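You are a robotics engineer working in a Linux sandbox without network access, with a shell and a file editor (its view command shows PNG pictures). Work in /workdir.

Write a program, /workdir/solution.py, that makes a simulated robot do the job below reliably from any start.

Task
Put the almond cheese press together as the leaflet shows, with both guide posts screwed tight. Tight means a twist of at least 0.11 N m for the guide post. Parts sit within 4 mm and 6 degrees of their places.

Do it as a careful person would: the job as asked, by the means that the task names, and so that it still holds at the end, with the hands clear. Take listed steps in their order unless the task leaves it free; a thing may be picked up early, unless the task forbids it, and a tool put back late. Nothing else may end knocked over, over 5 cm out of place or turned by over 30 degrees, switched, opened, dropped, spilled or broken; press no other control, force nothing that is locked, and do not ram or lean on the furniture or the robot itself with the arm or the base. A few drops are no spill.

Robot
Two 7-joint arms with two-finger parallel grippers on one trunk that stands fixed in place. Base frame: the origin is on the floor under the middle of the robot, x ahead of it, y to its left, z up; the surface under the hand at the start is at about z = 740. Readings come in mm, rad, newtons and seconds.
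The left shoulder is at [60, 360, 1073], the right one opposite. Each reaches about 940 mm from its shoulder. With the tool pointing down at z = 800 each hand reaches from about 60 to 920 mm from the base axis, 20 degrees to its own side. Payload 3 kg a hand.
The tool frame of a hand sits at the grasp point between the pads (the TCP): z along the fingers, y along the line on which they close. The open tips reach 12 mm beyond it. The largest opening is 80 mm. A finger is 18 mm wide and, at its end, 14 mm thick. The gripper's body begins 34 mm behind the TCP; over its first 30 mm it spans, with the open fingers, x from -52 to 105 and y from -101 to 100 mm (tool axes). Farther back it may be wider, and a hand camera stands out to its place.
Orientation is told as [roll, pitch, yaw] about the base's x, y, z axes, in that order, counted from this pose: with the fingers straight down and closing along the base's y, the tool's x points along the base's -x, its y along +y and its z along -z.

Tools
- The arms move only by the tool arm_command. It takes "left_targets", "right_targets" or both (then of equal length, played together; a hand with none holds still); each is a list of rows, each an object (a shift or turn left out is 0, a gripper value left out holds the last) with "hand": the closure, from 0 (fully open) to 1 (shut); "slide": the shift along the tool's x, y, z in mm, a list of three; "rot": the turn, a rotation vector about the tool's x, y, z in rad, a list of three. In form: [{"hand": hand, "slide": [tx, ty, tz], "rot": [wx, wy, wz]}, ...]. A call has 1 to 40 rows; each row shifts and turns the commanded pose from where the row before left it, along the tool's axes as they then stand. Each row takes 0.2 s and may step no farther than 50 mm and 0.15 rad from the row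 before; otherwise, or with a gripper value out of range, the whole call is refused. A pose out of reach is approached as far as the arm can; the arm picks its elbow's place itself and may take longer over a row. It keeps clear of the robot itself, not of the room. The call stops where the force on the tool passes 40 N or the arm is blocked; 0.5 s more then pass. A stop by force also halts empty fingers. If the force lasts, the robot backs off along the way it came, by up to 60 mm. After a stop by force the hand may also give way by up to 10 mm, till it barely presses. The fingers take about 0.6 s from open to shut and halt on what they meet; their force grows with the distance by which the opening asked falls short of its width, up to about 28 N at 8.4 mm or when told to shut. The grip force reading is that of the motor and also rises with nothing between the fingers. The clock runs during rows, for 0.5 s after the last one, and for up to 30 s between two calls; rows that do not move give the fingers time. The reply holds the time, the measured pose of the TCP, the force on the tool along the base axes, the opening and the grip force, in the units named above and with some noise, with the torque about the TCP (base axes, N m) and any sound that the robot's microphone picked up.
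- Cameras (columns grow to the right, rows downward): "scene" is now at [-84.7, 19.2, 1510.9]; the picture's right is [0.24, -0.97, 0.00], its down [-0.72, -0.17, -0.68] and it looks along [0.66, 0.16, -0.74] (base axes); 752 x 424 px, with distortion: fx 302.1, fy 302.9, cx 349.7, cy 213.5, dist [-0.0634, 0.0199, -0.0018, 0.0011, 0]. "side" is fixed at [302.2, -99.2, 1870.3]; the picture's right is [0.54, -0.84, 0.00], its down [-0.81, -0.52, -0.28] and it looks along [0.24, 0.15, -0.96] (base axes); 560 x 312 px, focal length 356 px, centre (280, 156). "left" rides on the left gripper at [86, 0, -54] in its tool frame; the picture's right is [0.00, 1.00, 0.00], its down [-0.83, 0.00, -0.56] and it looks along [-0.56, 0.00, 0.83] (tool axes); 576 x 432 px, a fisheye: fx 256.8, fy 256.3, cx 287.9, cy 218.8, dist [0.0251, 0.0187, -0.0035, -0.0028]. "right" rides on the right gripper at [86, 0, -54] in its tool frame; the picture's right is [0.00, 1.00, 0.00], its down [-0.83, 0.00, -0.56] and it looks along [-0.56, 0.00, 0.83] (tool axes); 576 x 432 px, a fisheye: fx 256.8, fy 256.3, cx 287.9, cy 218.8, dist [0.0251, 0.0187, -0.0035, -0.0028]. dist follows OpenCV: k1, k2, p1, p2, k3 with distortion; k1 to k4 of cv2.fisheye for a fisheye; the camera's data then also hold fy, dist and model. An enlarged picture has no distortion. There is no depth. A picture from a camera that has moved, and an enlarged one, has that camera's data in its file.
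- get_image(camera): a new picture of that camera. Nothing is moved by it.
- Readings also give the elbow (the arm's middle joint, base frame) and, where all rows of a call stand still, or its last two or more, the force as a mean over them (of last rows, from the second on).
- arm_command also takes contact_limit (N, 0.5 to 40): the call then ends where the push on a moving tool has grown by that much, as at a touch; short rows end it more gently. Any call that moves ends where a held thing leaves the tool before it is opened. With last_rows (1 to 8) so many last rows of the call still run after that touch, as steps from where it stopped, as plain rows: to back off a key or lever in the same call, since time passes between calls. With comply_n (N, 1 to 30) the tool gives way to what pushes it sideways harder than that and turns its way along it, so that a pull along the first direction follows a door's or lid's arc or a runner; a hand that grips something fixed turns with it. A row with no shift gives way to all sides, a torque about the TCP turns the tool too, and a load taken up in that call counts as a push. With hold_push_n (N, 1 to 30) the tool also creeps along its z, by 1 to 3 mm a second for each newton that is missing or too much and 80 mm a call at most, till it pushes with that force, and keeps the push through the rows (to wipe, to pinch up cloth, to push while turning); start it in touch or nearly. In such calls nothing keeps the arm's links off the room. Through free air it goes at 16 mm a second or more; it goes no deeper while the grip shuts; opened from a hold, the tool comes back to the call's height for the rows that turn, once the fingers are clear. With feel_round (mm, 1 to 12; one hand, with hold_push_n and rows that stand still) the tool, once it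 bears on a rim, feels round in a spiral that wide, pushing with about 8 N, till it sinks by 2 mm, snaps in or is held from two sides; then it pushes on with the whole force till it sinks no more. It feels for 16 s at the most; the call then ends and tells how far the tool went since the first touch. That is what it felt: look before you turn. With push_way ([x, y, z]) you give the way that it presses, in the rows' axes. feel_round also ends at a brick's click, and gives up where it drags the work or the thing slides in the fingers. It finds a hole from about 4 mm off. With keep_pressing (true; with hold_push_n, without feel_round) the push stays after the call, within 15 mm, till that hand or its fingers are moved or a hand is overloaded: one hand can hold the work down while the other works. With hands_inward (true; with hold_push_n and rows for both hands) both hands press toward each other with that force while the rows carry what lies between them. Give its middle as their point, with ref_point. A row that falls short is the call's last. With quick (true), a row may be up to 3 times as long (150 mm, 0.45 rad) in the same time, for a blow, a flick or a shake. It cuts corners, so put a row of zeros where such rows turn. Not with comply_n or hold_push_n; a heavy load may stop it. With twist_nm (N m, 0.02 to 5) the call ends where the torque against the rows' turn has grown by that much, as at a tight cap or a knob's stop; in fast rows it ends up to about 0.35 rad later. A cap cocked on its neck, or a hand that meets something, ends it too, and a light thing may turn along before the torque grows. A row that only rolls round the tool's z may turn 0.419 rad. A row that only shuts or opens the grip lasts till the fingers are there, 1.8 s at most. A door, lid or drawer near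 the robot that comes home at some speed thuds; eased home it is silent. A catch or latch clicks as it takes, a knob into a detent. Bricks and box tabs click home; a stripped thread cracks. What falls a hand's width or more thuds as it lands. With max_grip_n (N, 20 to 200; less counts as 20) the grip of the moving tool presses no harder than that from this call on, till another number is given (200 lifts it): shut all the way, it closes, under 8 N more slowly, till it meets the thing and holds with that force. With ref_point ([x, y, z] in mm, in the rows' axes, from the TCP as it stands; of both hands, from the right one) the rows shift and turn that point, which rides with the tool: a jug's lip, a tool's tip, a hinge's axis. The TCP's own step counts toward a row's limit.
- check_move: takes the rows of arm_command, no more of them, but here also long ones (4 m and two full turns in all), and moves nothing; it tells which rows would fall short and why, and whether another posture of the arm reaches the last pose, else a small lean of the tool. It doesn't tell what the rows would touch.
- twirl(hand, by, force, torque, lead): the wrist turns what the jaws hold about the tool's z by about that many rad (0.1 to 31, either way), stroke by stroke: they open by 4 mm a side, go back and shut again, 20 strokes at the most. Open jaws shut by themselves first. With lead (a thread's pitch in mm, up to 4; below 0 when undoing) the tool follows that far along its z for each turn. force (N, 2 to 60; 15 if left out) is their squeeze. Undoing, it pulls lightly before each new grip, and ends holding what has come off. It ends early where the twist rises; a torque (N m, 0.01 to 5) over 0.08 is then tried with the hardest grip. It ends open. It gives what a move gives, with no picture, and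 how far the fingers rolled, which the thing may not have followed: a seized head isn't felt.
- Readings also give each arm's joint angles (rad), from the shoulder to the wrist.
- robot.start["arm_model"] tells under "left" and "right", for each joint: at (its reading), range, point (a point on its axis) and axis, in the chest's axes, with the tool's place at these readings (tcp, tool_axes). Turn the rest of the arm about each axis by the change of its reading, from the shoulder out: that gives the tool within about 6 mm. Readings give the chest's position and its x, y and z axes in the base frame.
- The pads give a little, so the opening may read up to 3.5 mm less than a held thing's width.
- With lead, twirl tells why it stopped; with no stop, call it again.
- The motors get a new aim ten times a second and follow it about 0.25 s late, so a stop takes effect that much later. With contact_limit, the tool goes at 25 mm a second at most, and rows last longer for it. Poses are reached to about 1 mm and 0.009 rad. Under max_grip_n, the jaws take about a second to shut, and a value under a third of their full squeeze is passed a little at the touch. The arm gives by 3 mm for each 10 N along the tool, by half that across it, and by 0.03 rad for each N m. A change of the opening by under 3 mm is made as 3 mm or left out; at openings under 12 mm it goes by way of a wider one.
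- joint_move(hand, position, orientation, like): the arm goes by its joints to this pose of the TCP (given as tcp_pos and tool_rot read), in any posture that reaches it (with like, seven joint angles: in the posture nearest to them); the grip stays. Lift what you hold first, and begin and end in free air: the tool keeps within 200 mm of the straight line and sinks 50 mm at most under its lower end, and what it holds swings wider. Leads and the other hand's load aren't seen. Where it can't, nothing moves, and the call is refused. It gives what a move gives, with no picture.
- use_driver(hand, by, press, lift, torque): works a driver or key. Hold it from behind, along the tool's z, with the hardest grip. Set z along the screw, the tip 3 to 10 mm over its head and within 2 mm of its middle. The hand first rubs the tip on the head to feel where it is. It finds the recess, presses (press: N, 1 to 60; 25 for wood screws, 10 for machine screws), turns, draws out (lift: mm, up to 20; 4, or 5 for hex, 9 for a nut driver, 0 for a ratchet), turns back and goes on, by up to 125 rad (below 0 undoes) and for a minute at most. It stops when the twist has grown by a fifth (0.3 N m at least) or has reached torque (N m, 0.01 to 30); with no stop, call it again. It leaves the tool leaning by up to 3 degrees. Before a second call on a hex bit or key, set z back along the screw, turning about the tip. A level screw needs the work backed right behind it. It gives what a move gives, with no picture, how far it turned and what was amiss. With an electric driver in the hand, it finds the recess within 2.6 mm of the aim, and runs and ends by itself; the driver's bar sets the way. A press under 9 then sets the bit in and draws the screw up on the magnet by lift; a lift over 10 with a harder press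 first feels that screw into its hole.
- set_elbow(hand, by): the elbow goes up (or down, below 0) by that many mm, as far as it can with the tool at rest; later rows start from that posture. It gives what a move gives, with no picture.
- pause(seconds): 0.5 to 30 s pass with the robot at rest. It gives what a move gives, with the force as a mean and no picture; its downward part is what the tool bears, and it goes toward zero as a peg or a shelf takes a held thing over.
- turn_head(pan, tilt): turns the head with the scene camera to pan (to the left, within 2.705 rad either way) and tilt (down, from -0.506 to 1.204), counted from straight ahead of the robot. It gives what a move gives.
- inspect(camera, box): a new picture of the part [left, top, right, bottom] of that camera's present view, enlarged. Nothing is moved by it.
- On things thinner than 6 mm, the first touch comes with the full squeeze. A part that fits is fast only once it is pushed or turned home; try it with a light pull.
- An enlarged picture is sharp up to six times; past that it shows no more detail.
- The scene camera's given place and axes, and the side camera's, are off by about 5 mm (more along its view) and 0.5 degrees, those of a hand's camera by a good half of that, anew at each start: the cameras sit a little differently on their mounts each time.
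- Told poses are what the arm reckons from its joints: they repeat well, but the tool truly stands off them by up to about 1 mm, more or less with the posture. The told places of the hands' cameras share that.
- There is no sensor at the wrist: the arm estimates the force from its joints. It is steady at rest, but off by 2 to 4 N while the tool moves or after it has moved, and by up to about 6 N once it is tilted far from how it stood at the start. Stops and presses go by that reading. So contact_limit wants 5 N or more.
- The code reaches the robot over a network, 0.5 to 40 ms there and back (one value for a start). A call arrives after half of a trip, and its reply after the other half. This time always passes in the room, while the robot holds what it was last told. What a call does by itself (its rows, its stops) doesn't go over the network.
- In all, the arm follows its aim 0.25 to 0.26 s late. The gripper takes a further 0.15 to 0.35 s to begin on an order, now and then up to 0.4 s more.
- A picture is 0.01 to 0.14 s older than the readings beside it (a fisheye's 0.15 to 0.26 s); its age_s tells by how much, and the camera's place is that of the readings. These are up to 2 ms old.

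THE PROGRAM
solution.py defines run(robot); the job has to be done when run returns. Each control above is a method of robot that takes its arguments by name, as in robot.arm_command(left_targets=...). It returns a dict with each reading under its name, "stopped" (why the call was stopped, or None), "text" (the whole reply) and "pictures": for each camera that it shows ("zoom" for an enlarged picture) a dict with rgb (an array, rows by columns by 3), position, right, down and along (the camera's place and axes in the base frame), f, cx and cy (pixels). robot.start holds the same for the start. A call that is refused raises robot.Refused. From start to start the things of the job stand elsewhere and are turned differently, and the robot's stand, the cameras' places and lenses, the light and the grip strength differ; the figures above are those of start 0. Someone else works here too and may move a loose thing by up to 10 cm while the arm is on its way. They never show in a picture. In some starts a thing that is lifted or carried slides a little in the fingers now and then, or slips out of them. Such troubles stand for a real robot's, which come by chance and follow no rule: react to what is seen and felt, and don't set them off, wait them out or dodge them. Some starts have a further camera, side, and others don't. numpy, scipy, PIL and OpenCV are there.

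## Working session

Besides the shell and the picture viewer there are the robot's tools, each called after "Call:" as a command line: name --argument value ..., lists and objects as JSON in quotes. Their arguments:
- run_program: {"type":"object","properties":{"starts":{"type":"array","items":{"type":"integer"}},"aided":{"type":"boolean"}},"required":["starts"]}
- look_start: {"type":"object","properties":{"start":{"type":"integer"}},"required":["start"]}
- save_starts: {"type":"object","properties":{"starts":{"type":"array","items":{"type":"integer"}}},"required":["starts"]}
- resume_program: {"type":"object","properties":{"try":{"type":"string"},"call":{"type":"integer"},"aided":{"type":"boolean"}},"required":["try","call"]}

Start 0 reads:
t: 0.0
left_tcp_pos: [584.0, 323.3, 1077.7]
left_tool_rot: [0.0, 0.0, 0.0]
left_contact_force: [0.0, 0.0, 0.0]
left_torque: [0.0, 0.0, 0.0]
left_grip_width: 79.9
left_finger_force: 0.1
left_joint angles: [0.037, -0.07, 0.031, 2.135, 0.002, 1.077, 0.068]
left_elbow: [119.9, 355.0, 1393.9]
right_tcp_pos: [494.8, -187.5, 1027.5]
right_tool_rot: [0.0, -0.002, 0.0]
right_contact_force: [0.0, 0.0, 0.0]
right_torque: [0.0, 0.0, 0.0]
right_grip_width: 79.9
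right_finger_force: 0.0
right_joint angles: [0.283, -0.187, 0.094, 2.398, 0.021, 0.927, 0.361]
right_elbow: [78.9, -346.0, 1399.0]
chest position: [0.1, 0.2, 1073.1]
chest axes: [[1.0, 0.0, 0.0], [0.0, 1.0, 0.0], [0.0, 0.0, 1.0]]
head pan, tilt: [0.237, 0.829]
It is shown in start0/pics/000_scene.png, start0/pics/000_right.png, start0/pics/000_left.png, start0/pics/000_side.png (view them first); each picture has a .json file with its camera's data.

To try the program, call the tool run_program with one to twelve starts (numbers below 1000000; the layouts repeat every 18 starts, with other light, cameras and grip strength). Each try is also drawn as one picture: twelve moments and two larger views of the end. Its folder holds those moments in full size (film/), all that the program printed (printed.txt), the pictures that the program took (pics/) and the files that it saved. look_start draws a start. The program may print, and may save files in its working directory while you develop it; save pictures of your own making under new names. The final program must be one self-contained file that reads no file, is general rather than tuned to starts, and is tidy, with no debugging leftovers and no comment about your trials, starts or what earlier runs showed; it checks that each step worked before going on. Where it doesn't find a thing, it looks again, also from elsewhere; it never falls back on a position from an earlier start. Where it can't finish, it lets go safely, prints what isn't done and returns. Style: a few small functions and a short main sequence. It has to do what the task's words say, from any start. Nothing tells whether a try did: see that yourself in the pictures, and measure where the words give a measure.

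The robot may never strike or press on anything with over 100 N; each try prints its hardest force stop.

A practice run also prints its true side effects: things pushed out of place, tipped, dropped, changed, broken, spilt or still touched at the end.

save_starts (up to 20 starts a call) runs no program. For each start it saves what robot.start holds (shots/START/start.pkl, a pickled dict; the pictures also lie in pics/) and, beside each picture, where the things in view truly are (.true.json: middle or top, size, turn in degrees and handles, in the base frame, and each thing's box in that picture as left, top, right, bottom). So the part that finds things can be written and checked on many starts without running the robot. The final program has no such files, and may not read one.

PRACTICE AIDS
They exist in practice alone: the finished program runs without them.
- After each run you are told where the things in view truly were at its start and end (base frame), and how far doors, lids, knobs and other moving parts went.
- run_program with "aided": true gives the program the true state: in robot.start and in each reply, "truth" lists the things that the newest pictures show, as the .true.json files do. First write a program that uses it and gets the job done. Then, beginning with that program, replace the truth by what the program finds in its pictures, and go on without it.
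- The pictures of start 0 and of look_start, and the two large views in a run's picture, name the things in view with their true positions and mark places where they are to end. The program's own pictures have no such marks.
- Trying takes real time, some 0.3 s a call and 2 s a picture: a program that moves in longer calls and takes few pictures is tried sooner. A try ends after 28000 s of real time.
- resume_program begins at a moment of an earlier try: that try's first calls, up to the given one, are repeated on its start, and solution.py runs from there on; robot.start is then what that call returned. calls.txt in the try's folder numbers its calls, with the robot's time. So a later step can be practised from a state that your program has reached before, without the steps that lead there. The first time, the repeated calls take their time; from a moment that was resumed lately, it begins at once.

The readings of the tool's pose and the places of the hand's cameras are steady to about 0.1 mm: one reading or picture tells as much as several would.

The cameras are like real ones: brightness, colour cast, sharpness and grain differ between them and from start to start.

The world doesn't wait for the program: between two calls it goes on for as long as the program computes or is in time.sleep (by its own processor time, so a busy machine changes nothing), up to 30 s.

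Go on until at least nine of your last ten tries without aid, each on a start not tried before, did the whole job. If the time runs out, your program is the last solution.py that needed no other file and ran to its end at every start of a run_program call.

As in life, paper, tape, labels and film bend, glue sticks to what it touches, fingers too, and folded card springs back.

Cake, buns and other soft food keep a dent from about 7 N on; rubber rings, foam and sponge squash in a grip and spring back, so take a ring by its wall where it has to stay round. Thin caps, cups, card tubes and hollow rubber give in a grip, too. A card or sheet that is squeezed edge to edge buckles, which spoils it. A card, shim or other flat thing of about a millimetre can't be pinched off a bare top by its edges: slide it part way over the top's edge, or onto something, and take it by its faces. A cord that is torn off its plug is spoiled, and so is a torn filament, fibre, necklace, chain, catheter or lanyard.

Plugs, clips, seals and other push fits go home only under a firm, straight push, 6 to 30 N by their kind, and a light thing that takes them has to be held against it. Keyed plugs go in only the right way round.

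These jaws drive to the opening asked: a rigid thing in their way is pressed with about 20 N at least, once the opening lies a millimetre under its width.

```bash
cd /workdir; ls -laR . | head -50; cat start0/pics/*.json
```

```text
.:
total 16
drwxr-xr-x  4 agent agent 4096 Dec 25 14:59 .
drwxr-xr-x 22 root  root  4096 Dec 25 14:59 ..
drwxr-xr-x  2 agent agent 4096 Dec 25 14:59 pics
drwxr-xr-x  3 agent agent 4096 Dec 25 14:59 start0

./pics:
total 8
drwxr-xr-x 2 agent agent 4096 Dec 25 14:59 .
drwxr-xr-x 4 agent agent 4096 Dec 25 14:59 ..

./start0:
total 12
drwxr-xr-x 3 agent agent 4096 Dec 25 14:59 .
drwxr-xr-x 4 agent agent 4096 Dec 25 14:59 ..
drwxr-xr-x 2 agent agent 4096 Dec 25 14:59 pics

./start0/pics:
total 1476
drwxr-xr-x 2 agent agent   4096 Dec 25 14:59 .
drwxr-xr-x 3 agent agent   4096 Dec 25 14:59 ..
-rw-r--r-- 1 agent agent    269 Jan  1  1970 000_left.json
-rw-r--r-- 1 agent agent 390342 Jan  1  1970 000_left.png
-rw-r--r-- 1 agent agent    271 Jan  1  1970 000_right.json
-rw-r--r-- 1 agent agent 345355 Jan  1  1970 000_right.png
-rw-r--r-- 1 agent agent    273 Jan  1  1970 000_scene.json
-rw-r--r-- 1 agent agent 482930 Jan  1  1970 000_scene.png
-rw-r--r-- 1 agent agent    195 Jan  1  1970 000_side.json
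-rw-r--r-- 1 agent agent 261245 Jan  1  1970 000_side.png
{"position": [498.8, 323.0, 1131.9], "right": [0.0008, 1.0, 0.0007], "down": [0.8268, -0.001, 0.5625], "along": [0.5625, 0.0001, -0.8268], "f": 256.8, "cx": 287.9, "cy": 218.8, "fy": 256.3, "dist": [0.0251, 0.0187, -0.0035, -0.0028], "model": "fisheye", "age_s": 0.193}{"position": [409.0, -187.0, 1081.2], "right": [-0.0001, 1.0, 0.0004], "down": [0.8262, -0.0002, 0.5633], "along": [0.5633, 0.0005, -0.8262], "f": 256.8, "cx": 287.9, "cy": 218.8, "fy": 256.3, "dist": [0.0251, 0.0187, -0.0035, -0.0028], "model": "fisheye", "age_s": 0.22}{"position": [-84.7, 19.2, 1510.9], "right": [0.2359, -0.9718, 0.0], "down": [-0.7168, -0.174, -0.6752], "along": [0.6561, 0.1593, -0.7377], "f": 302.1, "cx": 349.7, "cy": 213.5, "fy": 302.9, "dist": [-0.0634, 0.0199, -0.0018, 0.0011, 0], "model": "radial", "age_s": 0.048}{"position": [302.2, -99.2, 1870.3], "right": [0.5383, -0.8428, 0.0], "down": [-0.8082, -0.5163, -0.2832], "along": [0.2387, 0.1525, -0.9591], "f": 356.1, "cx": 280.0, "cy": 156.0, "age_s": 0.04}
```

View /workdir/start0/pics/000_scene.png

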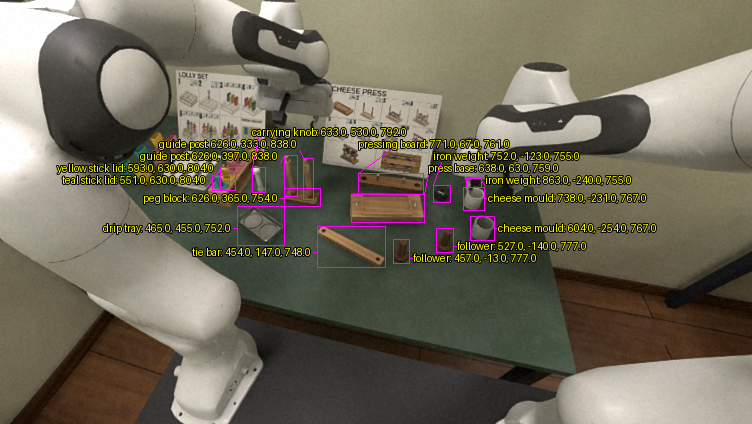

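View /workdir/start0/pics/000_right.png

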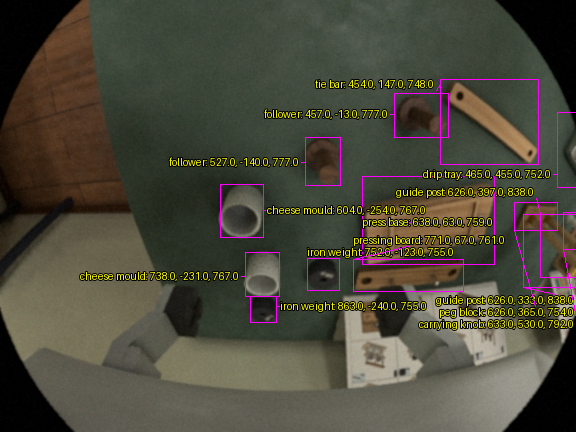

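View /workdir/start0/pics/000_left.png

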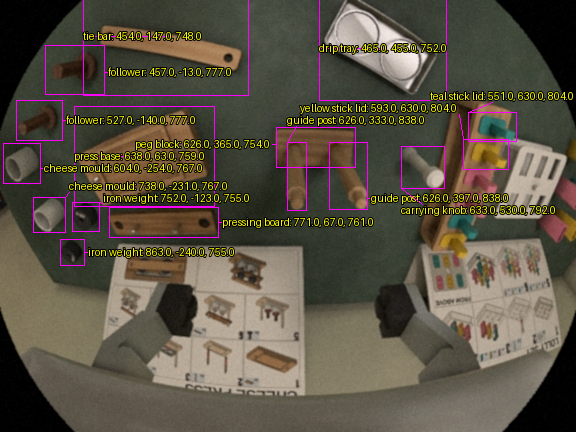

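View /workdir/start0/pics/000_side.png

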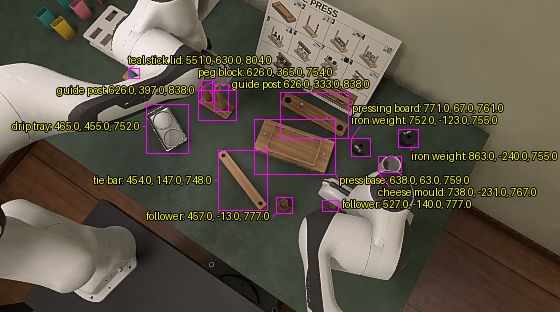

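Call:
save_starts --starts '[0,1,2,3,4,5,6,7,8,9,10,11,12,13,14,15,16,17]'

```text
shots/0: start.pkl, pics/000_scene.true.json, pics/000_right.true.json, pics/000_left.true.json, pics/000_side.true.json
shots/1: start.pkl, pics/000_scene.true.json, pics/000_right.true.json, pics/000_left.true.json, pics/000_side.true.json
shots/2: start.pkl, pics/000_scene.true.json, pics/000_right.true.json, pics/000_left.true.json, pics/000_side.true.json
shots/3: start.pkl, pics/000_scene.true.json, pics/000_right.true.json, pics/000_left.true.json, pics/000_side.true.json
shots/4: start.pkl, pics/000_scene.true.json, pics/000_right.true.json, pics/000_left.true.json, pics/000_side.true.json
shots/5: start.pkl, pics/000_scene.true.json, pics/000_right.true.json, pics/000_left.true.json, pics/000_side.true.json
shots/6: start.pkl, pics/000_scene.true.json, pics/000_right.true.json, pics/000_left.true.json, pics/000_side.true.json
shots/7: start.pkl, pics/000_scene.true.json, pics/000_right.true.json, pics/000_left.true.json, pics/000_side.true.json
shots/8: start.pkl, pics/000_scene.true.json, pics/000_right.true.json, pics/000_left.true.json, pics/000_side.true.json
shots/9: start.pkl, pics/000_scene.true.json, pics/000_right.true.json, pics/000_left.true.json, pics/000_side.true.json
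shots/10: start.pkl, pics/000_scene.true.json, pics/000_right.true.json, pics/000_left.true.json, pics/000_side.true.json
shots/11: start.pkl, pics/000_scene.true.json, pics/000_right.true.json, pics/000_left.true.json, pics/000_side.true.json
shots/12: start.pkl, pics/000_scene.true.json, pics/000_right.true.json, pics/000_left.true.json, pics/000_side.true.json
shots/13: start.pkl, pics/000_scene.true.json, pics/000_right.true.json, pics/000_left.true.json, pics/000_side.true.json
shots/14: start.pkl, pics/000_scene.true.json, pics/000_right.true.json, pics/000_left.true.json, pics/000_side.true.json
shots/15: start.pkl, pics/000_scene.true.json, pics/000_right.true.json, pics/000_left.true.json, pics/000_side.true.json
shots/16: start.pkl, pics/000_scene.true.json, pics/000_right.true.json, pics/000_left.true.json, pics/000_side.true.json
shots/17: start.pkl, pics/000_scene.true.json, pics/000_right.true.json, pics/000_left.true.json, pics/000_side.true.json
```

```bash
cd /workdir; cat > solution.py <<'EOF'
import numpy as np
def run(robot):
    s = robot.start
    for k,v in s.items():
        if k!='pictures': print(k, v)
    r = robot.inspect(camera='scene', box=[315,75,450,180])
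    print(r['text'])
    r = robot.inspect(camera='scene', box=[320,80,385,130])
    r = robot.inspect(camera='scene', box=[380,85,445,135])
    r = robot.inspect(camera='scene', box=[320,125,385,175])
    r = robot.inspect(camera='scene', box=[375,128,440,178])
    r = robot.inspect(camera='scene', box=[340,160,440,235])
    r = robot.inspect(camera='scene', box=[230,140,330,215])
    r = robot.inspect(camera='scene', box=[420,170,510,260])
EOF
nproc; free -g; python3 -c "import cv2, scipy, numpy; print(cv2.__version__, scipy.__version__, numpy.__version__)"; pip list 2>/dev/null
```

```text
2
               total        used        free      shared  buff/cache   available
Mem:               3           0           3           0           0           3
Swap:              0           0           0
4.12.0 1.16.1 2.3.5
```

Call:
run_program --starts '[0]' --aided true

```text
start 0: the program ran to its end; ended at 0 s after 8 calls; force stops 0; side effects: none; picture: runs/002_start0/film.png
truly, at the start (base frame, mm): press base middle [638.0, 63.0, 759.0], turned -77.0 degrees; drip tray middle [465.0, 455.0, 752.0], turned -114.0 degrees; cheese mould middle [604.0, -254.0, 767.0], turned -11.0 degrees; follower middle [527.0, -140.0, 777.0], turned 106.0 degrees; iron weight middle [752.0, -123.0, 755.0], turned -111.0 degrees; cheese mould middle [738.0, -231.0, 767.0], turned 41.0 degrees; follower middle [457.0, -13.0, 777.0], turned -167.0 degrees; iron weight middle [863.0, -240.0, 755.0], turned 145.0 degrees; pressing board middle [771.0, 67.0, 761.0], turned -88.0 degrees; tie bar middle [454.0, 147.0, 748.0], turned -109.0 degrees; guide post middle [626.0, 397.0, 838.0], turned -89.0 degrees; guide post middle [626.0, 333.0, 838.0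], turned -89.0 degrees; peg block middle [626.0, 365.0, 754.0], turned -89.0 degrees; carrying knob middle [633.0, 530.0, 792.0], turned -90.0 degrees; yellow stick lid middle [593.0, 630.0, 804.0], turned 0.0 degrees; teal stick lid middle [551.0, 630.0, 804.0], turned 0.0 degrees
truly, at the end (base frame, mm): press base middle [638.0, 63.0, 759.0], turned -77.0 degrees; drip tray middle [465.0, 455.0, 752.0], turned -114.0 degrees; cheese mould middle [604.0, -254.0, 767.0], turned -11.0 degrees; follower middle [527.0, -140.0, 777.0], turned 106.0 degrees; iron weight middle [752.0, -123.0, 755.0], turned -111.0 degrees; cheese mould middle [738.0, -231.0, 767.0], turned 41.0 degrees; follower middle [457.0, -13.0, 777.0], turned -167.0 degrees; iron weight middle [863.0, -240.0, 755.0], turned 145.0 degrees; pressing board middle [771.0, 67.0, 761.0], turned -88.0 degrees; tie bar middle [454.0, 147.0, 748.0], turned -109.0 degrees; guide post middle [626.0, 397.0, 838.0], turned -89.0 degrees; guide post middle [626.0, 333.0, 838.0], turned -89.0 degrees; peg block middle [626.0, 365.0, 754.0], turned -89.0 degrees; carrying knob middle [633.0, 530.0, 792.0], turned -90.0 degrees; yellow stick lid middle [593.0, 630.0, 804.0], turned 0.0 degrees; teal stick lid middle [551.0, 630.0, 804.0], turned 0.0 degrees
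w': -109.0, 'tilt': 0, 'foot_top_z': [740.0, 756.0]}, {'name': 'guide post', 'centre': [626.0, 397.0, 838.0], 'size': [20.0, 20.0, 169.0], 'yaw': -89.0, 'tilt': 0, 'foot_top_z': [754.0, 923.0]}, {'name': 'guide post', 'centre': [626.0, 333.0, 838.0], 'size': [20.0, 20.0, 169.0], 'yaw': -89.0, 'tilt': 0, 'foot_top_z': [754.0, 923.0]}, {'name': 'peg block', 'centre': [626.0, 365.0, 754.0], 'size': [120.0, 60.0, 28.0], 'yaw': -89.0, 'tilt': 0, 'foot_top_z': [740.0, 768.0]}, {'name': 'carrying knob', 'centre': [633.0, 530.0, 792.0], 'size': [28.0, 28.0, 103.0], 'yaw': -90.0, 'tilt': 0, 'foot_top_z': [740.0, 843.0]}, {'name': 'yellow stick lid', 'centre': [593.0, 630.0, 804.0], 'size': [30.0, 54.0, 104.0], 'yaw': 0.0, 'tilt': 0, 'foot_top_z': [752.0, 856.0]}, {'name': 'teal stick lid', 'centre': [551.0, 630.0, 804.0], 'size': [30.0, 54.0, 104.0], 'yaw': 0.0, 'tilt': 0, 'foot_top_z': [752.0, 856.0]}]
arm_model {'left': {'at': [0.03718, -0.06999, 0.03211, 2.13454, 0.00192, 1.07739, 0.06754], 'range': [[-2.86234, 2.86234], [-1.72788, 1.72788], [-2.86234, 2.86234], [0.10472, 3.03687], [-2.86234, 2.86234], [-0.57596, 3.12414], [-3.64774, 2.07694]], 'point': [[60.0, 360.0, 0.0], [60.0, 360.0, 0.0], [37.9, 360.8, 315.2], [120.0, 355.1, 321.0], [496.4, 329.3, 211.6], [496.4, 329.3, 211.6], [584.1, 323.3, 104.6]], 'axis': [[0.0, 0.0, -1.0], [0.0372, 0.9993, 0.0], [0.0698, -0.0026, -0.9976], [0.0691, 0.9976, 0.0022], [-0.8785, 0.0598, 0.474], [0.0682, 0.9977, 0.0005], [0.0003, -0.0006, 1.0]], 'slides': [False, False, False, False, False, False, False], 'tcp': [584.1, 323.4, 4.6], 'tool_axes': [[-1.0, 0.0008, 0.0003], [0.0008, 1.0, 0.0006], [-0.0003, 0.0006, -1.0]]}, 'right': {'at': [0.28222, -0.18605, 0.09355, 2.39896, 0.02129, 0.92712, 0.36146], 'range': [[-2.86234, 2.86234], [-1.72788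, 1.72788], [-2.86234, 2.86234], [0.10472, 3.03687], [-2.86234, 2.86234], [-0.57596, 3.12414], [-3.64774, 2.07694]], 'point': [[60.0, -360.0, 0.0], [60.0, -360.0, 0.0], [3.9, -376.3, 310.5], [79.3, -346.4, 325.7], [412.4, -218.6, 161.6], [412.4, -218.6, 161.6], [494.8, -187.5, 54.6]], 'axis': [[0.0, 0.0, 1.0], [-0.2785, 0.9604, 0.0], [-0.1776, -0.0515, 0.9827], [-0.3654, 0.9307, -0.0173], [0.7488, 0.2829, -0.5994], [-0.3536, 0.9354, -0.0002], [0.0009, 0.0001, -1.0]], 'slides': [False, False, False, False, False, False, False], 'tcp': [494.9, -187.5, -45.4], 'tool_axes': [[-1.0, 0.0001, -0.0009], [0.0001, 1.0, 0.0001], [0.0009, 0.0001, -1.0]]}}
3.94 times; it has an f, cx and cy of its own
```

```bash
cd /workdir; ls -R runs | head -60; cat runs/002_start0/printed.txt | cut -c1-3500; cat runs/002_start0/calls.txt; cat shots/0/pics/000_scene.true.json
```

```text
runs:
002_start0

runs/002_start0:
calls.txt
film
film.png
pics
printed.txt
solution.py

runs/002_start0/film:
00_0s.png
01_0s.png
02_0s.png
03_0s.png
04_0s.png
05_0s.png
06_0s.png
07_0s.png
08_0s.png
09_0s.png
10_0s.png
11_0s.png

runs/002_start0/pics:
000_left.json
000_left.png
000_right.json
000_right.png
000_scene.json
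000_scene.png
000_side.json
000_side.png
001_zoom.json
001_zoom.png
002_zoom.json
002_zoom.png
003_zoom.json
003_zoom.png
004_zoom.json
004_zoom.png
005_zoom.json
005_zoom.png
006_zoom.json
006_zoom.png
007_zoom.json
007_zoom.png
008_zoom.json
008_zoom.png
stopped None
text t: 0.0
left_tcp_pos: [584.0, 323.3, 1077.7]
left_tool_rot: [0.0, 0.0, 0.0]
left_contact_force: [0.0, 0.0, 0.0]
left_torque: [0.0, 0.0, 0.0]
left_grip_width: 79.9
left_finger_force: 0.1
left_joint angles: [0.037, -0.07, 0.031, 2.135, 0.002, 1.077, 0.068]
left_elbow: [119.9, 355.0, 1393.9]
right_tcp_pos: [494.8, -187.5, 1027.5]
right_tool_rot: [0.0, -0.002, 0.0]
right_contact_force: [0.0, 0.0, 0.0]
right_torque: [0.0, 0.0, 0.0]
right_grip_width: 79.9
right_finger_force: 0.0
right_joint angles: [0.283, -0.187, 0.094, 2.398, 0.021, 0.927, 0.361]
right_elbow: [78.9, -346.0, 1399.0]
chest position: [0.1, 0.2, 1073.1]
chest axes: [[1.0, 0.0, 0.0], [0.0, 1.0, 0.0], [0.0, 0.0, 1.0]]
head pan, tilt: [0.237, 0.829]
t 0.0
left_tcp_pos [584.0, 323.3, 1077.7]
left_tool_rot [0.0, 0.0, 0.0]
left_contact_force [0.0, 0.0, 0.0]
left_torque [0.0, 0.0, 0.0]
left_grip_width 79.9
left_finger_force 0.1
left_joint angles [0.037, -0.07, 0.031, 2.135, 0.002, 1.077, 0.068]
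left_elbow [119.9, 355.0, 1393.9]
right_tcp_pos [494.8, -187.5, 1027.5]
right_tool_rot [0.0, -0.002, 0.0]
right_contact_force [0.0, 0.0, 0.0]
right_torque [0.0, 0.0, 0.0]
right_grip_width 79.9
right_finger_force 0.0
right_joint angles [0.283, -0.187, 0.094, 2.398, 0.021, 0.927, 0.361]
right_elbow [78.9, -346.0, 1399.0]
chest position [0.1, 0.2, 1073.1]
chest axes [[1.0, 0.0, 0.0], [0.0, 1.0, 0.0], [0.0, 0.0, 1.0]]
head pan, tilt [0.237, 0.829]
truth [{'name': 'press base', 'centre': [638.0, 63.0, 759.0], 'size': [244.0, 112.0, 39.0], 'yaw': -77.0, 'tilt': 0, 'foot_top_z': [740.0, 779.0]}, {'name': 'drip tray', 'centre': [465.0, 455.0, 752.0], 'size': [153.0, 79.0, 24.0], 'yaw': -114.0, 'tilt': 0, 'foot_top_z': [740.0, 764.0]}, {'name': 'cheese mould', 'centre': [604.0, -254.0, 767.0], 'size': [58.0, 58.0, 55.0], 'yaw': -11.0, 'tilt': 0, 'foot_top_z': [740.0, 795.0]}, {'name': 'follower', 'centre': [527.0, -140.0, 777.0], 'size': [49.0, 49.0, 75.0], 'yaw': 106.0, 'tilt': 0, 'foot_top_z': [740.0, 815.0]}, {'name': 'iron weight', 'centre': [752.0, -123.0, 755.0], 'size': [54.0, 54.0, 31.0], 'yaw': -111.0, 'tilt': 0, 'foot_top_z': [740.0, 771.0]}, {'name': 'cheese mould', 'centre': [738.0, -231.0, 767.0], 'size': [58.0, 58.0, 55.0], 'yaw': 41.0, 'tilt': 0, 'foot_top_z': [740.0, 795.0]}, {'name': 'follower', 'centre': [457.0, -13.0, 777.0], 'size': [49.0, 49.0, 75.0], 'yaw': -167.0, 'tilt': 0, 'foot_top_z': [740.0, 815.0]}, {'name': 'iron weight', 'centre': [863.0, -240.0, 755.0], 'size': [54.0, 54.0, 31.0], 'yaw': 145.0, 'tilt': 0, 'foot_top_z': [740.0, 771.0]}, {'name': 'pressing board', 'centre': [771.0, 67.0, 761.0], 'size': [240.0, 52.0, 42.0], 'yaw': -88.0, 'tilt': 0, 'foot_top_z': [740.0, 782.0]}, {'name': 'tie bar', 'centre': [454.0, 147.0, 748.0], 'size': [232.0, 30.0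, 16.0], 'yaw': -109.0, 'tilt': 0, 'foot_top_z': [740.0, 756.0]}, {'name': 'guide post', 'centre': [626.0, 397.0, 838.0], 'size': [20.0, 20.0, 169.0], 'yaw': -89.0, 'tilt': 0, 'foot_top_z': [754.0, 923.0]}, {'name': 'guide post', 'centre': [626.0, 333.0, 838.0], 'size': [20.0, 20.0, 169.0], 'yaw': -89.0, 'tilt': 0, 'foot_top_z': [754.0, 923.0]}, {'name': 'peg block', 'centre': [626.0, 365.0, 754.0], 'size': [120.0, 60.0, 28.0], 'yaw': -89.0, 'tilt': 0, 'foot_top_z': [740.0, 768.0]}, {'name': 'carrying knob', 'centre': [633.0, 530.0, 792.0], 'size': [28.0, 28.0, 103.0], 'yaw': -90.0, 'tilt': 0, 'foot_top_z': [740.0, 843.0]}, {'name': 'yellow stick lid', 'centre': [593.0, 630.0, 804.0], 'size': [30.0, 54.0, 104.0], 'yaw': 0.0, 'tilt': 0, 'foot_top_z': [752.0, 856.0]}, {'name': 'teal stick lid', 'centre': [551.0, 630.0, 804.0], 'size': [30.0, 54.0, 104.0], 'yaw': 0.0, 'tilt': 0, 'foot_top_z': [752.0, 856.0]}]
arm_model {'left': {'at': [0.03718, -0.06999, 0.03211, 2.13454, 0.00192, 1.07739, 0.06754], 'range': [[-2.86234, 2.86234], [-1.72788, 1.72788], [-2.86234, 2.86234], [0.10472, 3.03687], [-2.86234, 2.86234], [-0.57596, 3.12414], [-3.64774, 2.07694]], 'point': [[60.0, 360.0, 0.0], [60.0, 360.0, 0.0], [37.9, 360.8, 315.2], [120.0, 355.1, 321.0], [496.4, 329.3, 211.6], [496.4, 329.3, 211.6], [584.1, 323.3, 104.6]], 'axis': [[0.0, 0.0, -1.0], [0.0372, 0.9993, 0.0], [0.0698, -0.0026, -0.9976], [0.0691, 0.9976, 0.0022], [-0.8785, 0.0598, 0.474], [0.0682, 0.9977, 0.0005], [0.0003, -0.0006, 1.0]], 'slides': [False, False, False, False, False, False, False], 'tcp': [584.1, 323.4, 4.6], 'tool_axes': [[-1.0, 0.0008, 0.0003], [0.0008, 1.0, 0.0006], [-0.0003, 0.0006, -1.0]]}, 'right': {'at': [0.28222, -0.18605, 0.09355, 2.39896, 0.02129, 0.92712, 0.36146], 'range': [[-2.86234, 2.86234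], [-1.72788, 1.72788], [-2.86234, 2.86234], [0.10472, 3.03687], [-2.86234, 2.86234], [-0.57596, 3.12414], [-3.64774, 2.07694]], 'point': [[60.0, -360.0, 0.0], [60.0, -360.0, 0.0], [3.9, -376.3, 310.5], [79.3, -346.4, 325.7], [412.4, -218.6, 161.6], [412.4, -218.6, 161.6], [494.8, -187.5, 54.6]], 'axis': [[0.0, 0.0, 1.0], [-0.2785, 0.9604, 0.0], [-0.1776, -0.0515, 0.9827], [-0.3654, 0.9307, -0.0173], [0.7488, 0.2829, -0.5994], [-0.3536, 0.9354, -0.0002], [0.0009, 0.0001, -1.0]], 'slides': [False, False, False, False, False, False, False], 'tcp': [494.9, -187.5, -45.4], 'tool_axes': [[-1.0, 0.0001, -0.0009], [0.0001, 1.0, 0.0001], [0.0009, 0.0001, -1.0]]}}
3.94 times; it has an f, cx and cy of its own
1 0.0 s inspect
2 0.1 s inspect
3 0.1 s inspect
4 0.2 s inspect
5 0.2 s inspect
6 0.3 s inspect
7 0.3 s inspect
8 0.4 s inspect
{"time_s": 0.0, "things": [{"name": "press base", "centre": [638.0, 63.0, 759.0], "size": [244.0, 112.0, 39.0], "yaw": -77.0, "tilt": 0, "foot_top_z": [740.0, 779.0], "box": [351, 194, 424, 222]}, {"name": "drip tray", "centre": [465.0, 455.0, 752.0], "size": [153.0, 79.0, 24.0], "yaw": -114.0, "tilt": 0, "foot_top_z": [740.0, 764.0], "box": [237, 206, 284, 245]}, {"name": "cheese mould", "centre": [604.0, -254.0, 767.0], "size": [58.0, 58.0, 55.0], "yaw": -11.0, "tilt": 0, "foot_top_z": [740.0, 795.0], "box": [470, 216, 494, 240]}, {"name": "follower", "centre": [527.0, -140.0, 777.0], "size": [49.0, 49.0, 75.0], "yaw": 106.0, "tilt": 0, "foot_top_z": [740.0, 815.0], "box": [436, 228, 453, 252]}, {"name": "iron weight", "centre": [752.0, -123.0, 755.0], "size": [54.0, 54.0, 31.0], "yaw": -111.0, "tilt": 0, "foot_top_z": [740.0, 771.0], "box": [433, 185, 450, 202]}, {"name": "cheese mould", "centre": [738.0, -231.0, 767.0], "size": [58.0, 58.0, 55.0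], "yaw": 41.0, "tilt": 0, "foot_top_z": [740.0, 795.0], "box": [463, 187, 484, 210]}, {"name": "follower", "centre": [457.0, -13.0, 777.0], "size": [49.0, 49.0, 75.0], "yaw": -167.0, "tilt": 0, "foot_top_z": [740.0, 815.0], "box": [393, 239, 409, 263]}, {"name": "iron weight", "centre": [863.0, -240.0, 755.0], "size": [54.0, 54.0, 31.0], "yaw": 145.0, "tilt": 0, "foot_top_z": [740.0, 771.0], "box": [466, 178, 481, 187]}, {"name": "pressing board", "centre": [771.0, 67.0, 761.0], "size": [240.0, 52.0, 42.0], "yaw": -88.0, "tilt": 0, "foot_top_z": [740.0, 782.0], "box": [358, 173, 423, 194]}, {"name": "tie bar", "centre": [454.0, 147.0, 748.0], "size": [232.0, 30.0, 16.0], "yaw": -109.0, "tilt": 0, "foot_top_z": [740.0, 756.0], "box": [317, 226, 385, 267]}, {"name": "guide post", "centre": [626.0, 397.0, 838.0], "size": [20.0, 20.0, 169.0], "yaw": -89.0, "tilt": 0, "foot_top_z": [754.0, 923.0], "box": [284, 155, 297, 196]}, {"name": "guide post", "centre": [626.0, 333.0, 838.0], "size": [20.0, 20.0, 169.0], "yaw": -89.0, "tilt": 0, "foot_top_z": [754.0, 923.0], "box": [303, 158, 313, 199]}, {"name": "peg block", "centre": [626.0, 365.0, 754.0], "size": [120.0, 60.0, 28.0], "yaw": -89.0, "tilt": 0, "foot_top_z": [740.0, 768.0], "box": [284, 188, 320, 206]}, {"name": "carrying knob", "centre": [633.0, 530.0, 792.0], "size": [28.0, 28.0, 103.0], "yaw": -90.0, "tilt": 0, "foot_top_z": [740.0, 843.0], "box": [252, 167, 265, 192]}, {"name": "yellow stick lid", "centre": [593.0, 630.0, 804.0], "size": [30.0, 54.0, 104.0], "yaw": 0.0, "tilt": 0, "foot_top_z": [752.0, 856.0], "box": [220, 167, 235, 190]}, {"name": "teal stick lid", "centre": [551.0, 630.0, 804.0], "size": [30.0, 54.0, 104.0], "yaw": 0.0, "tilt": 0, "foot_top_z": [752.0, 856.0], "box": [212, 175, 229, 190]}]}
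```

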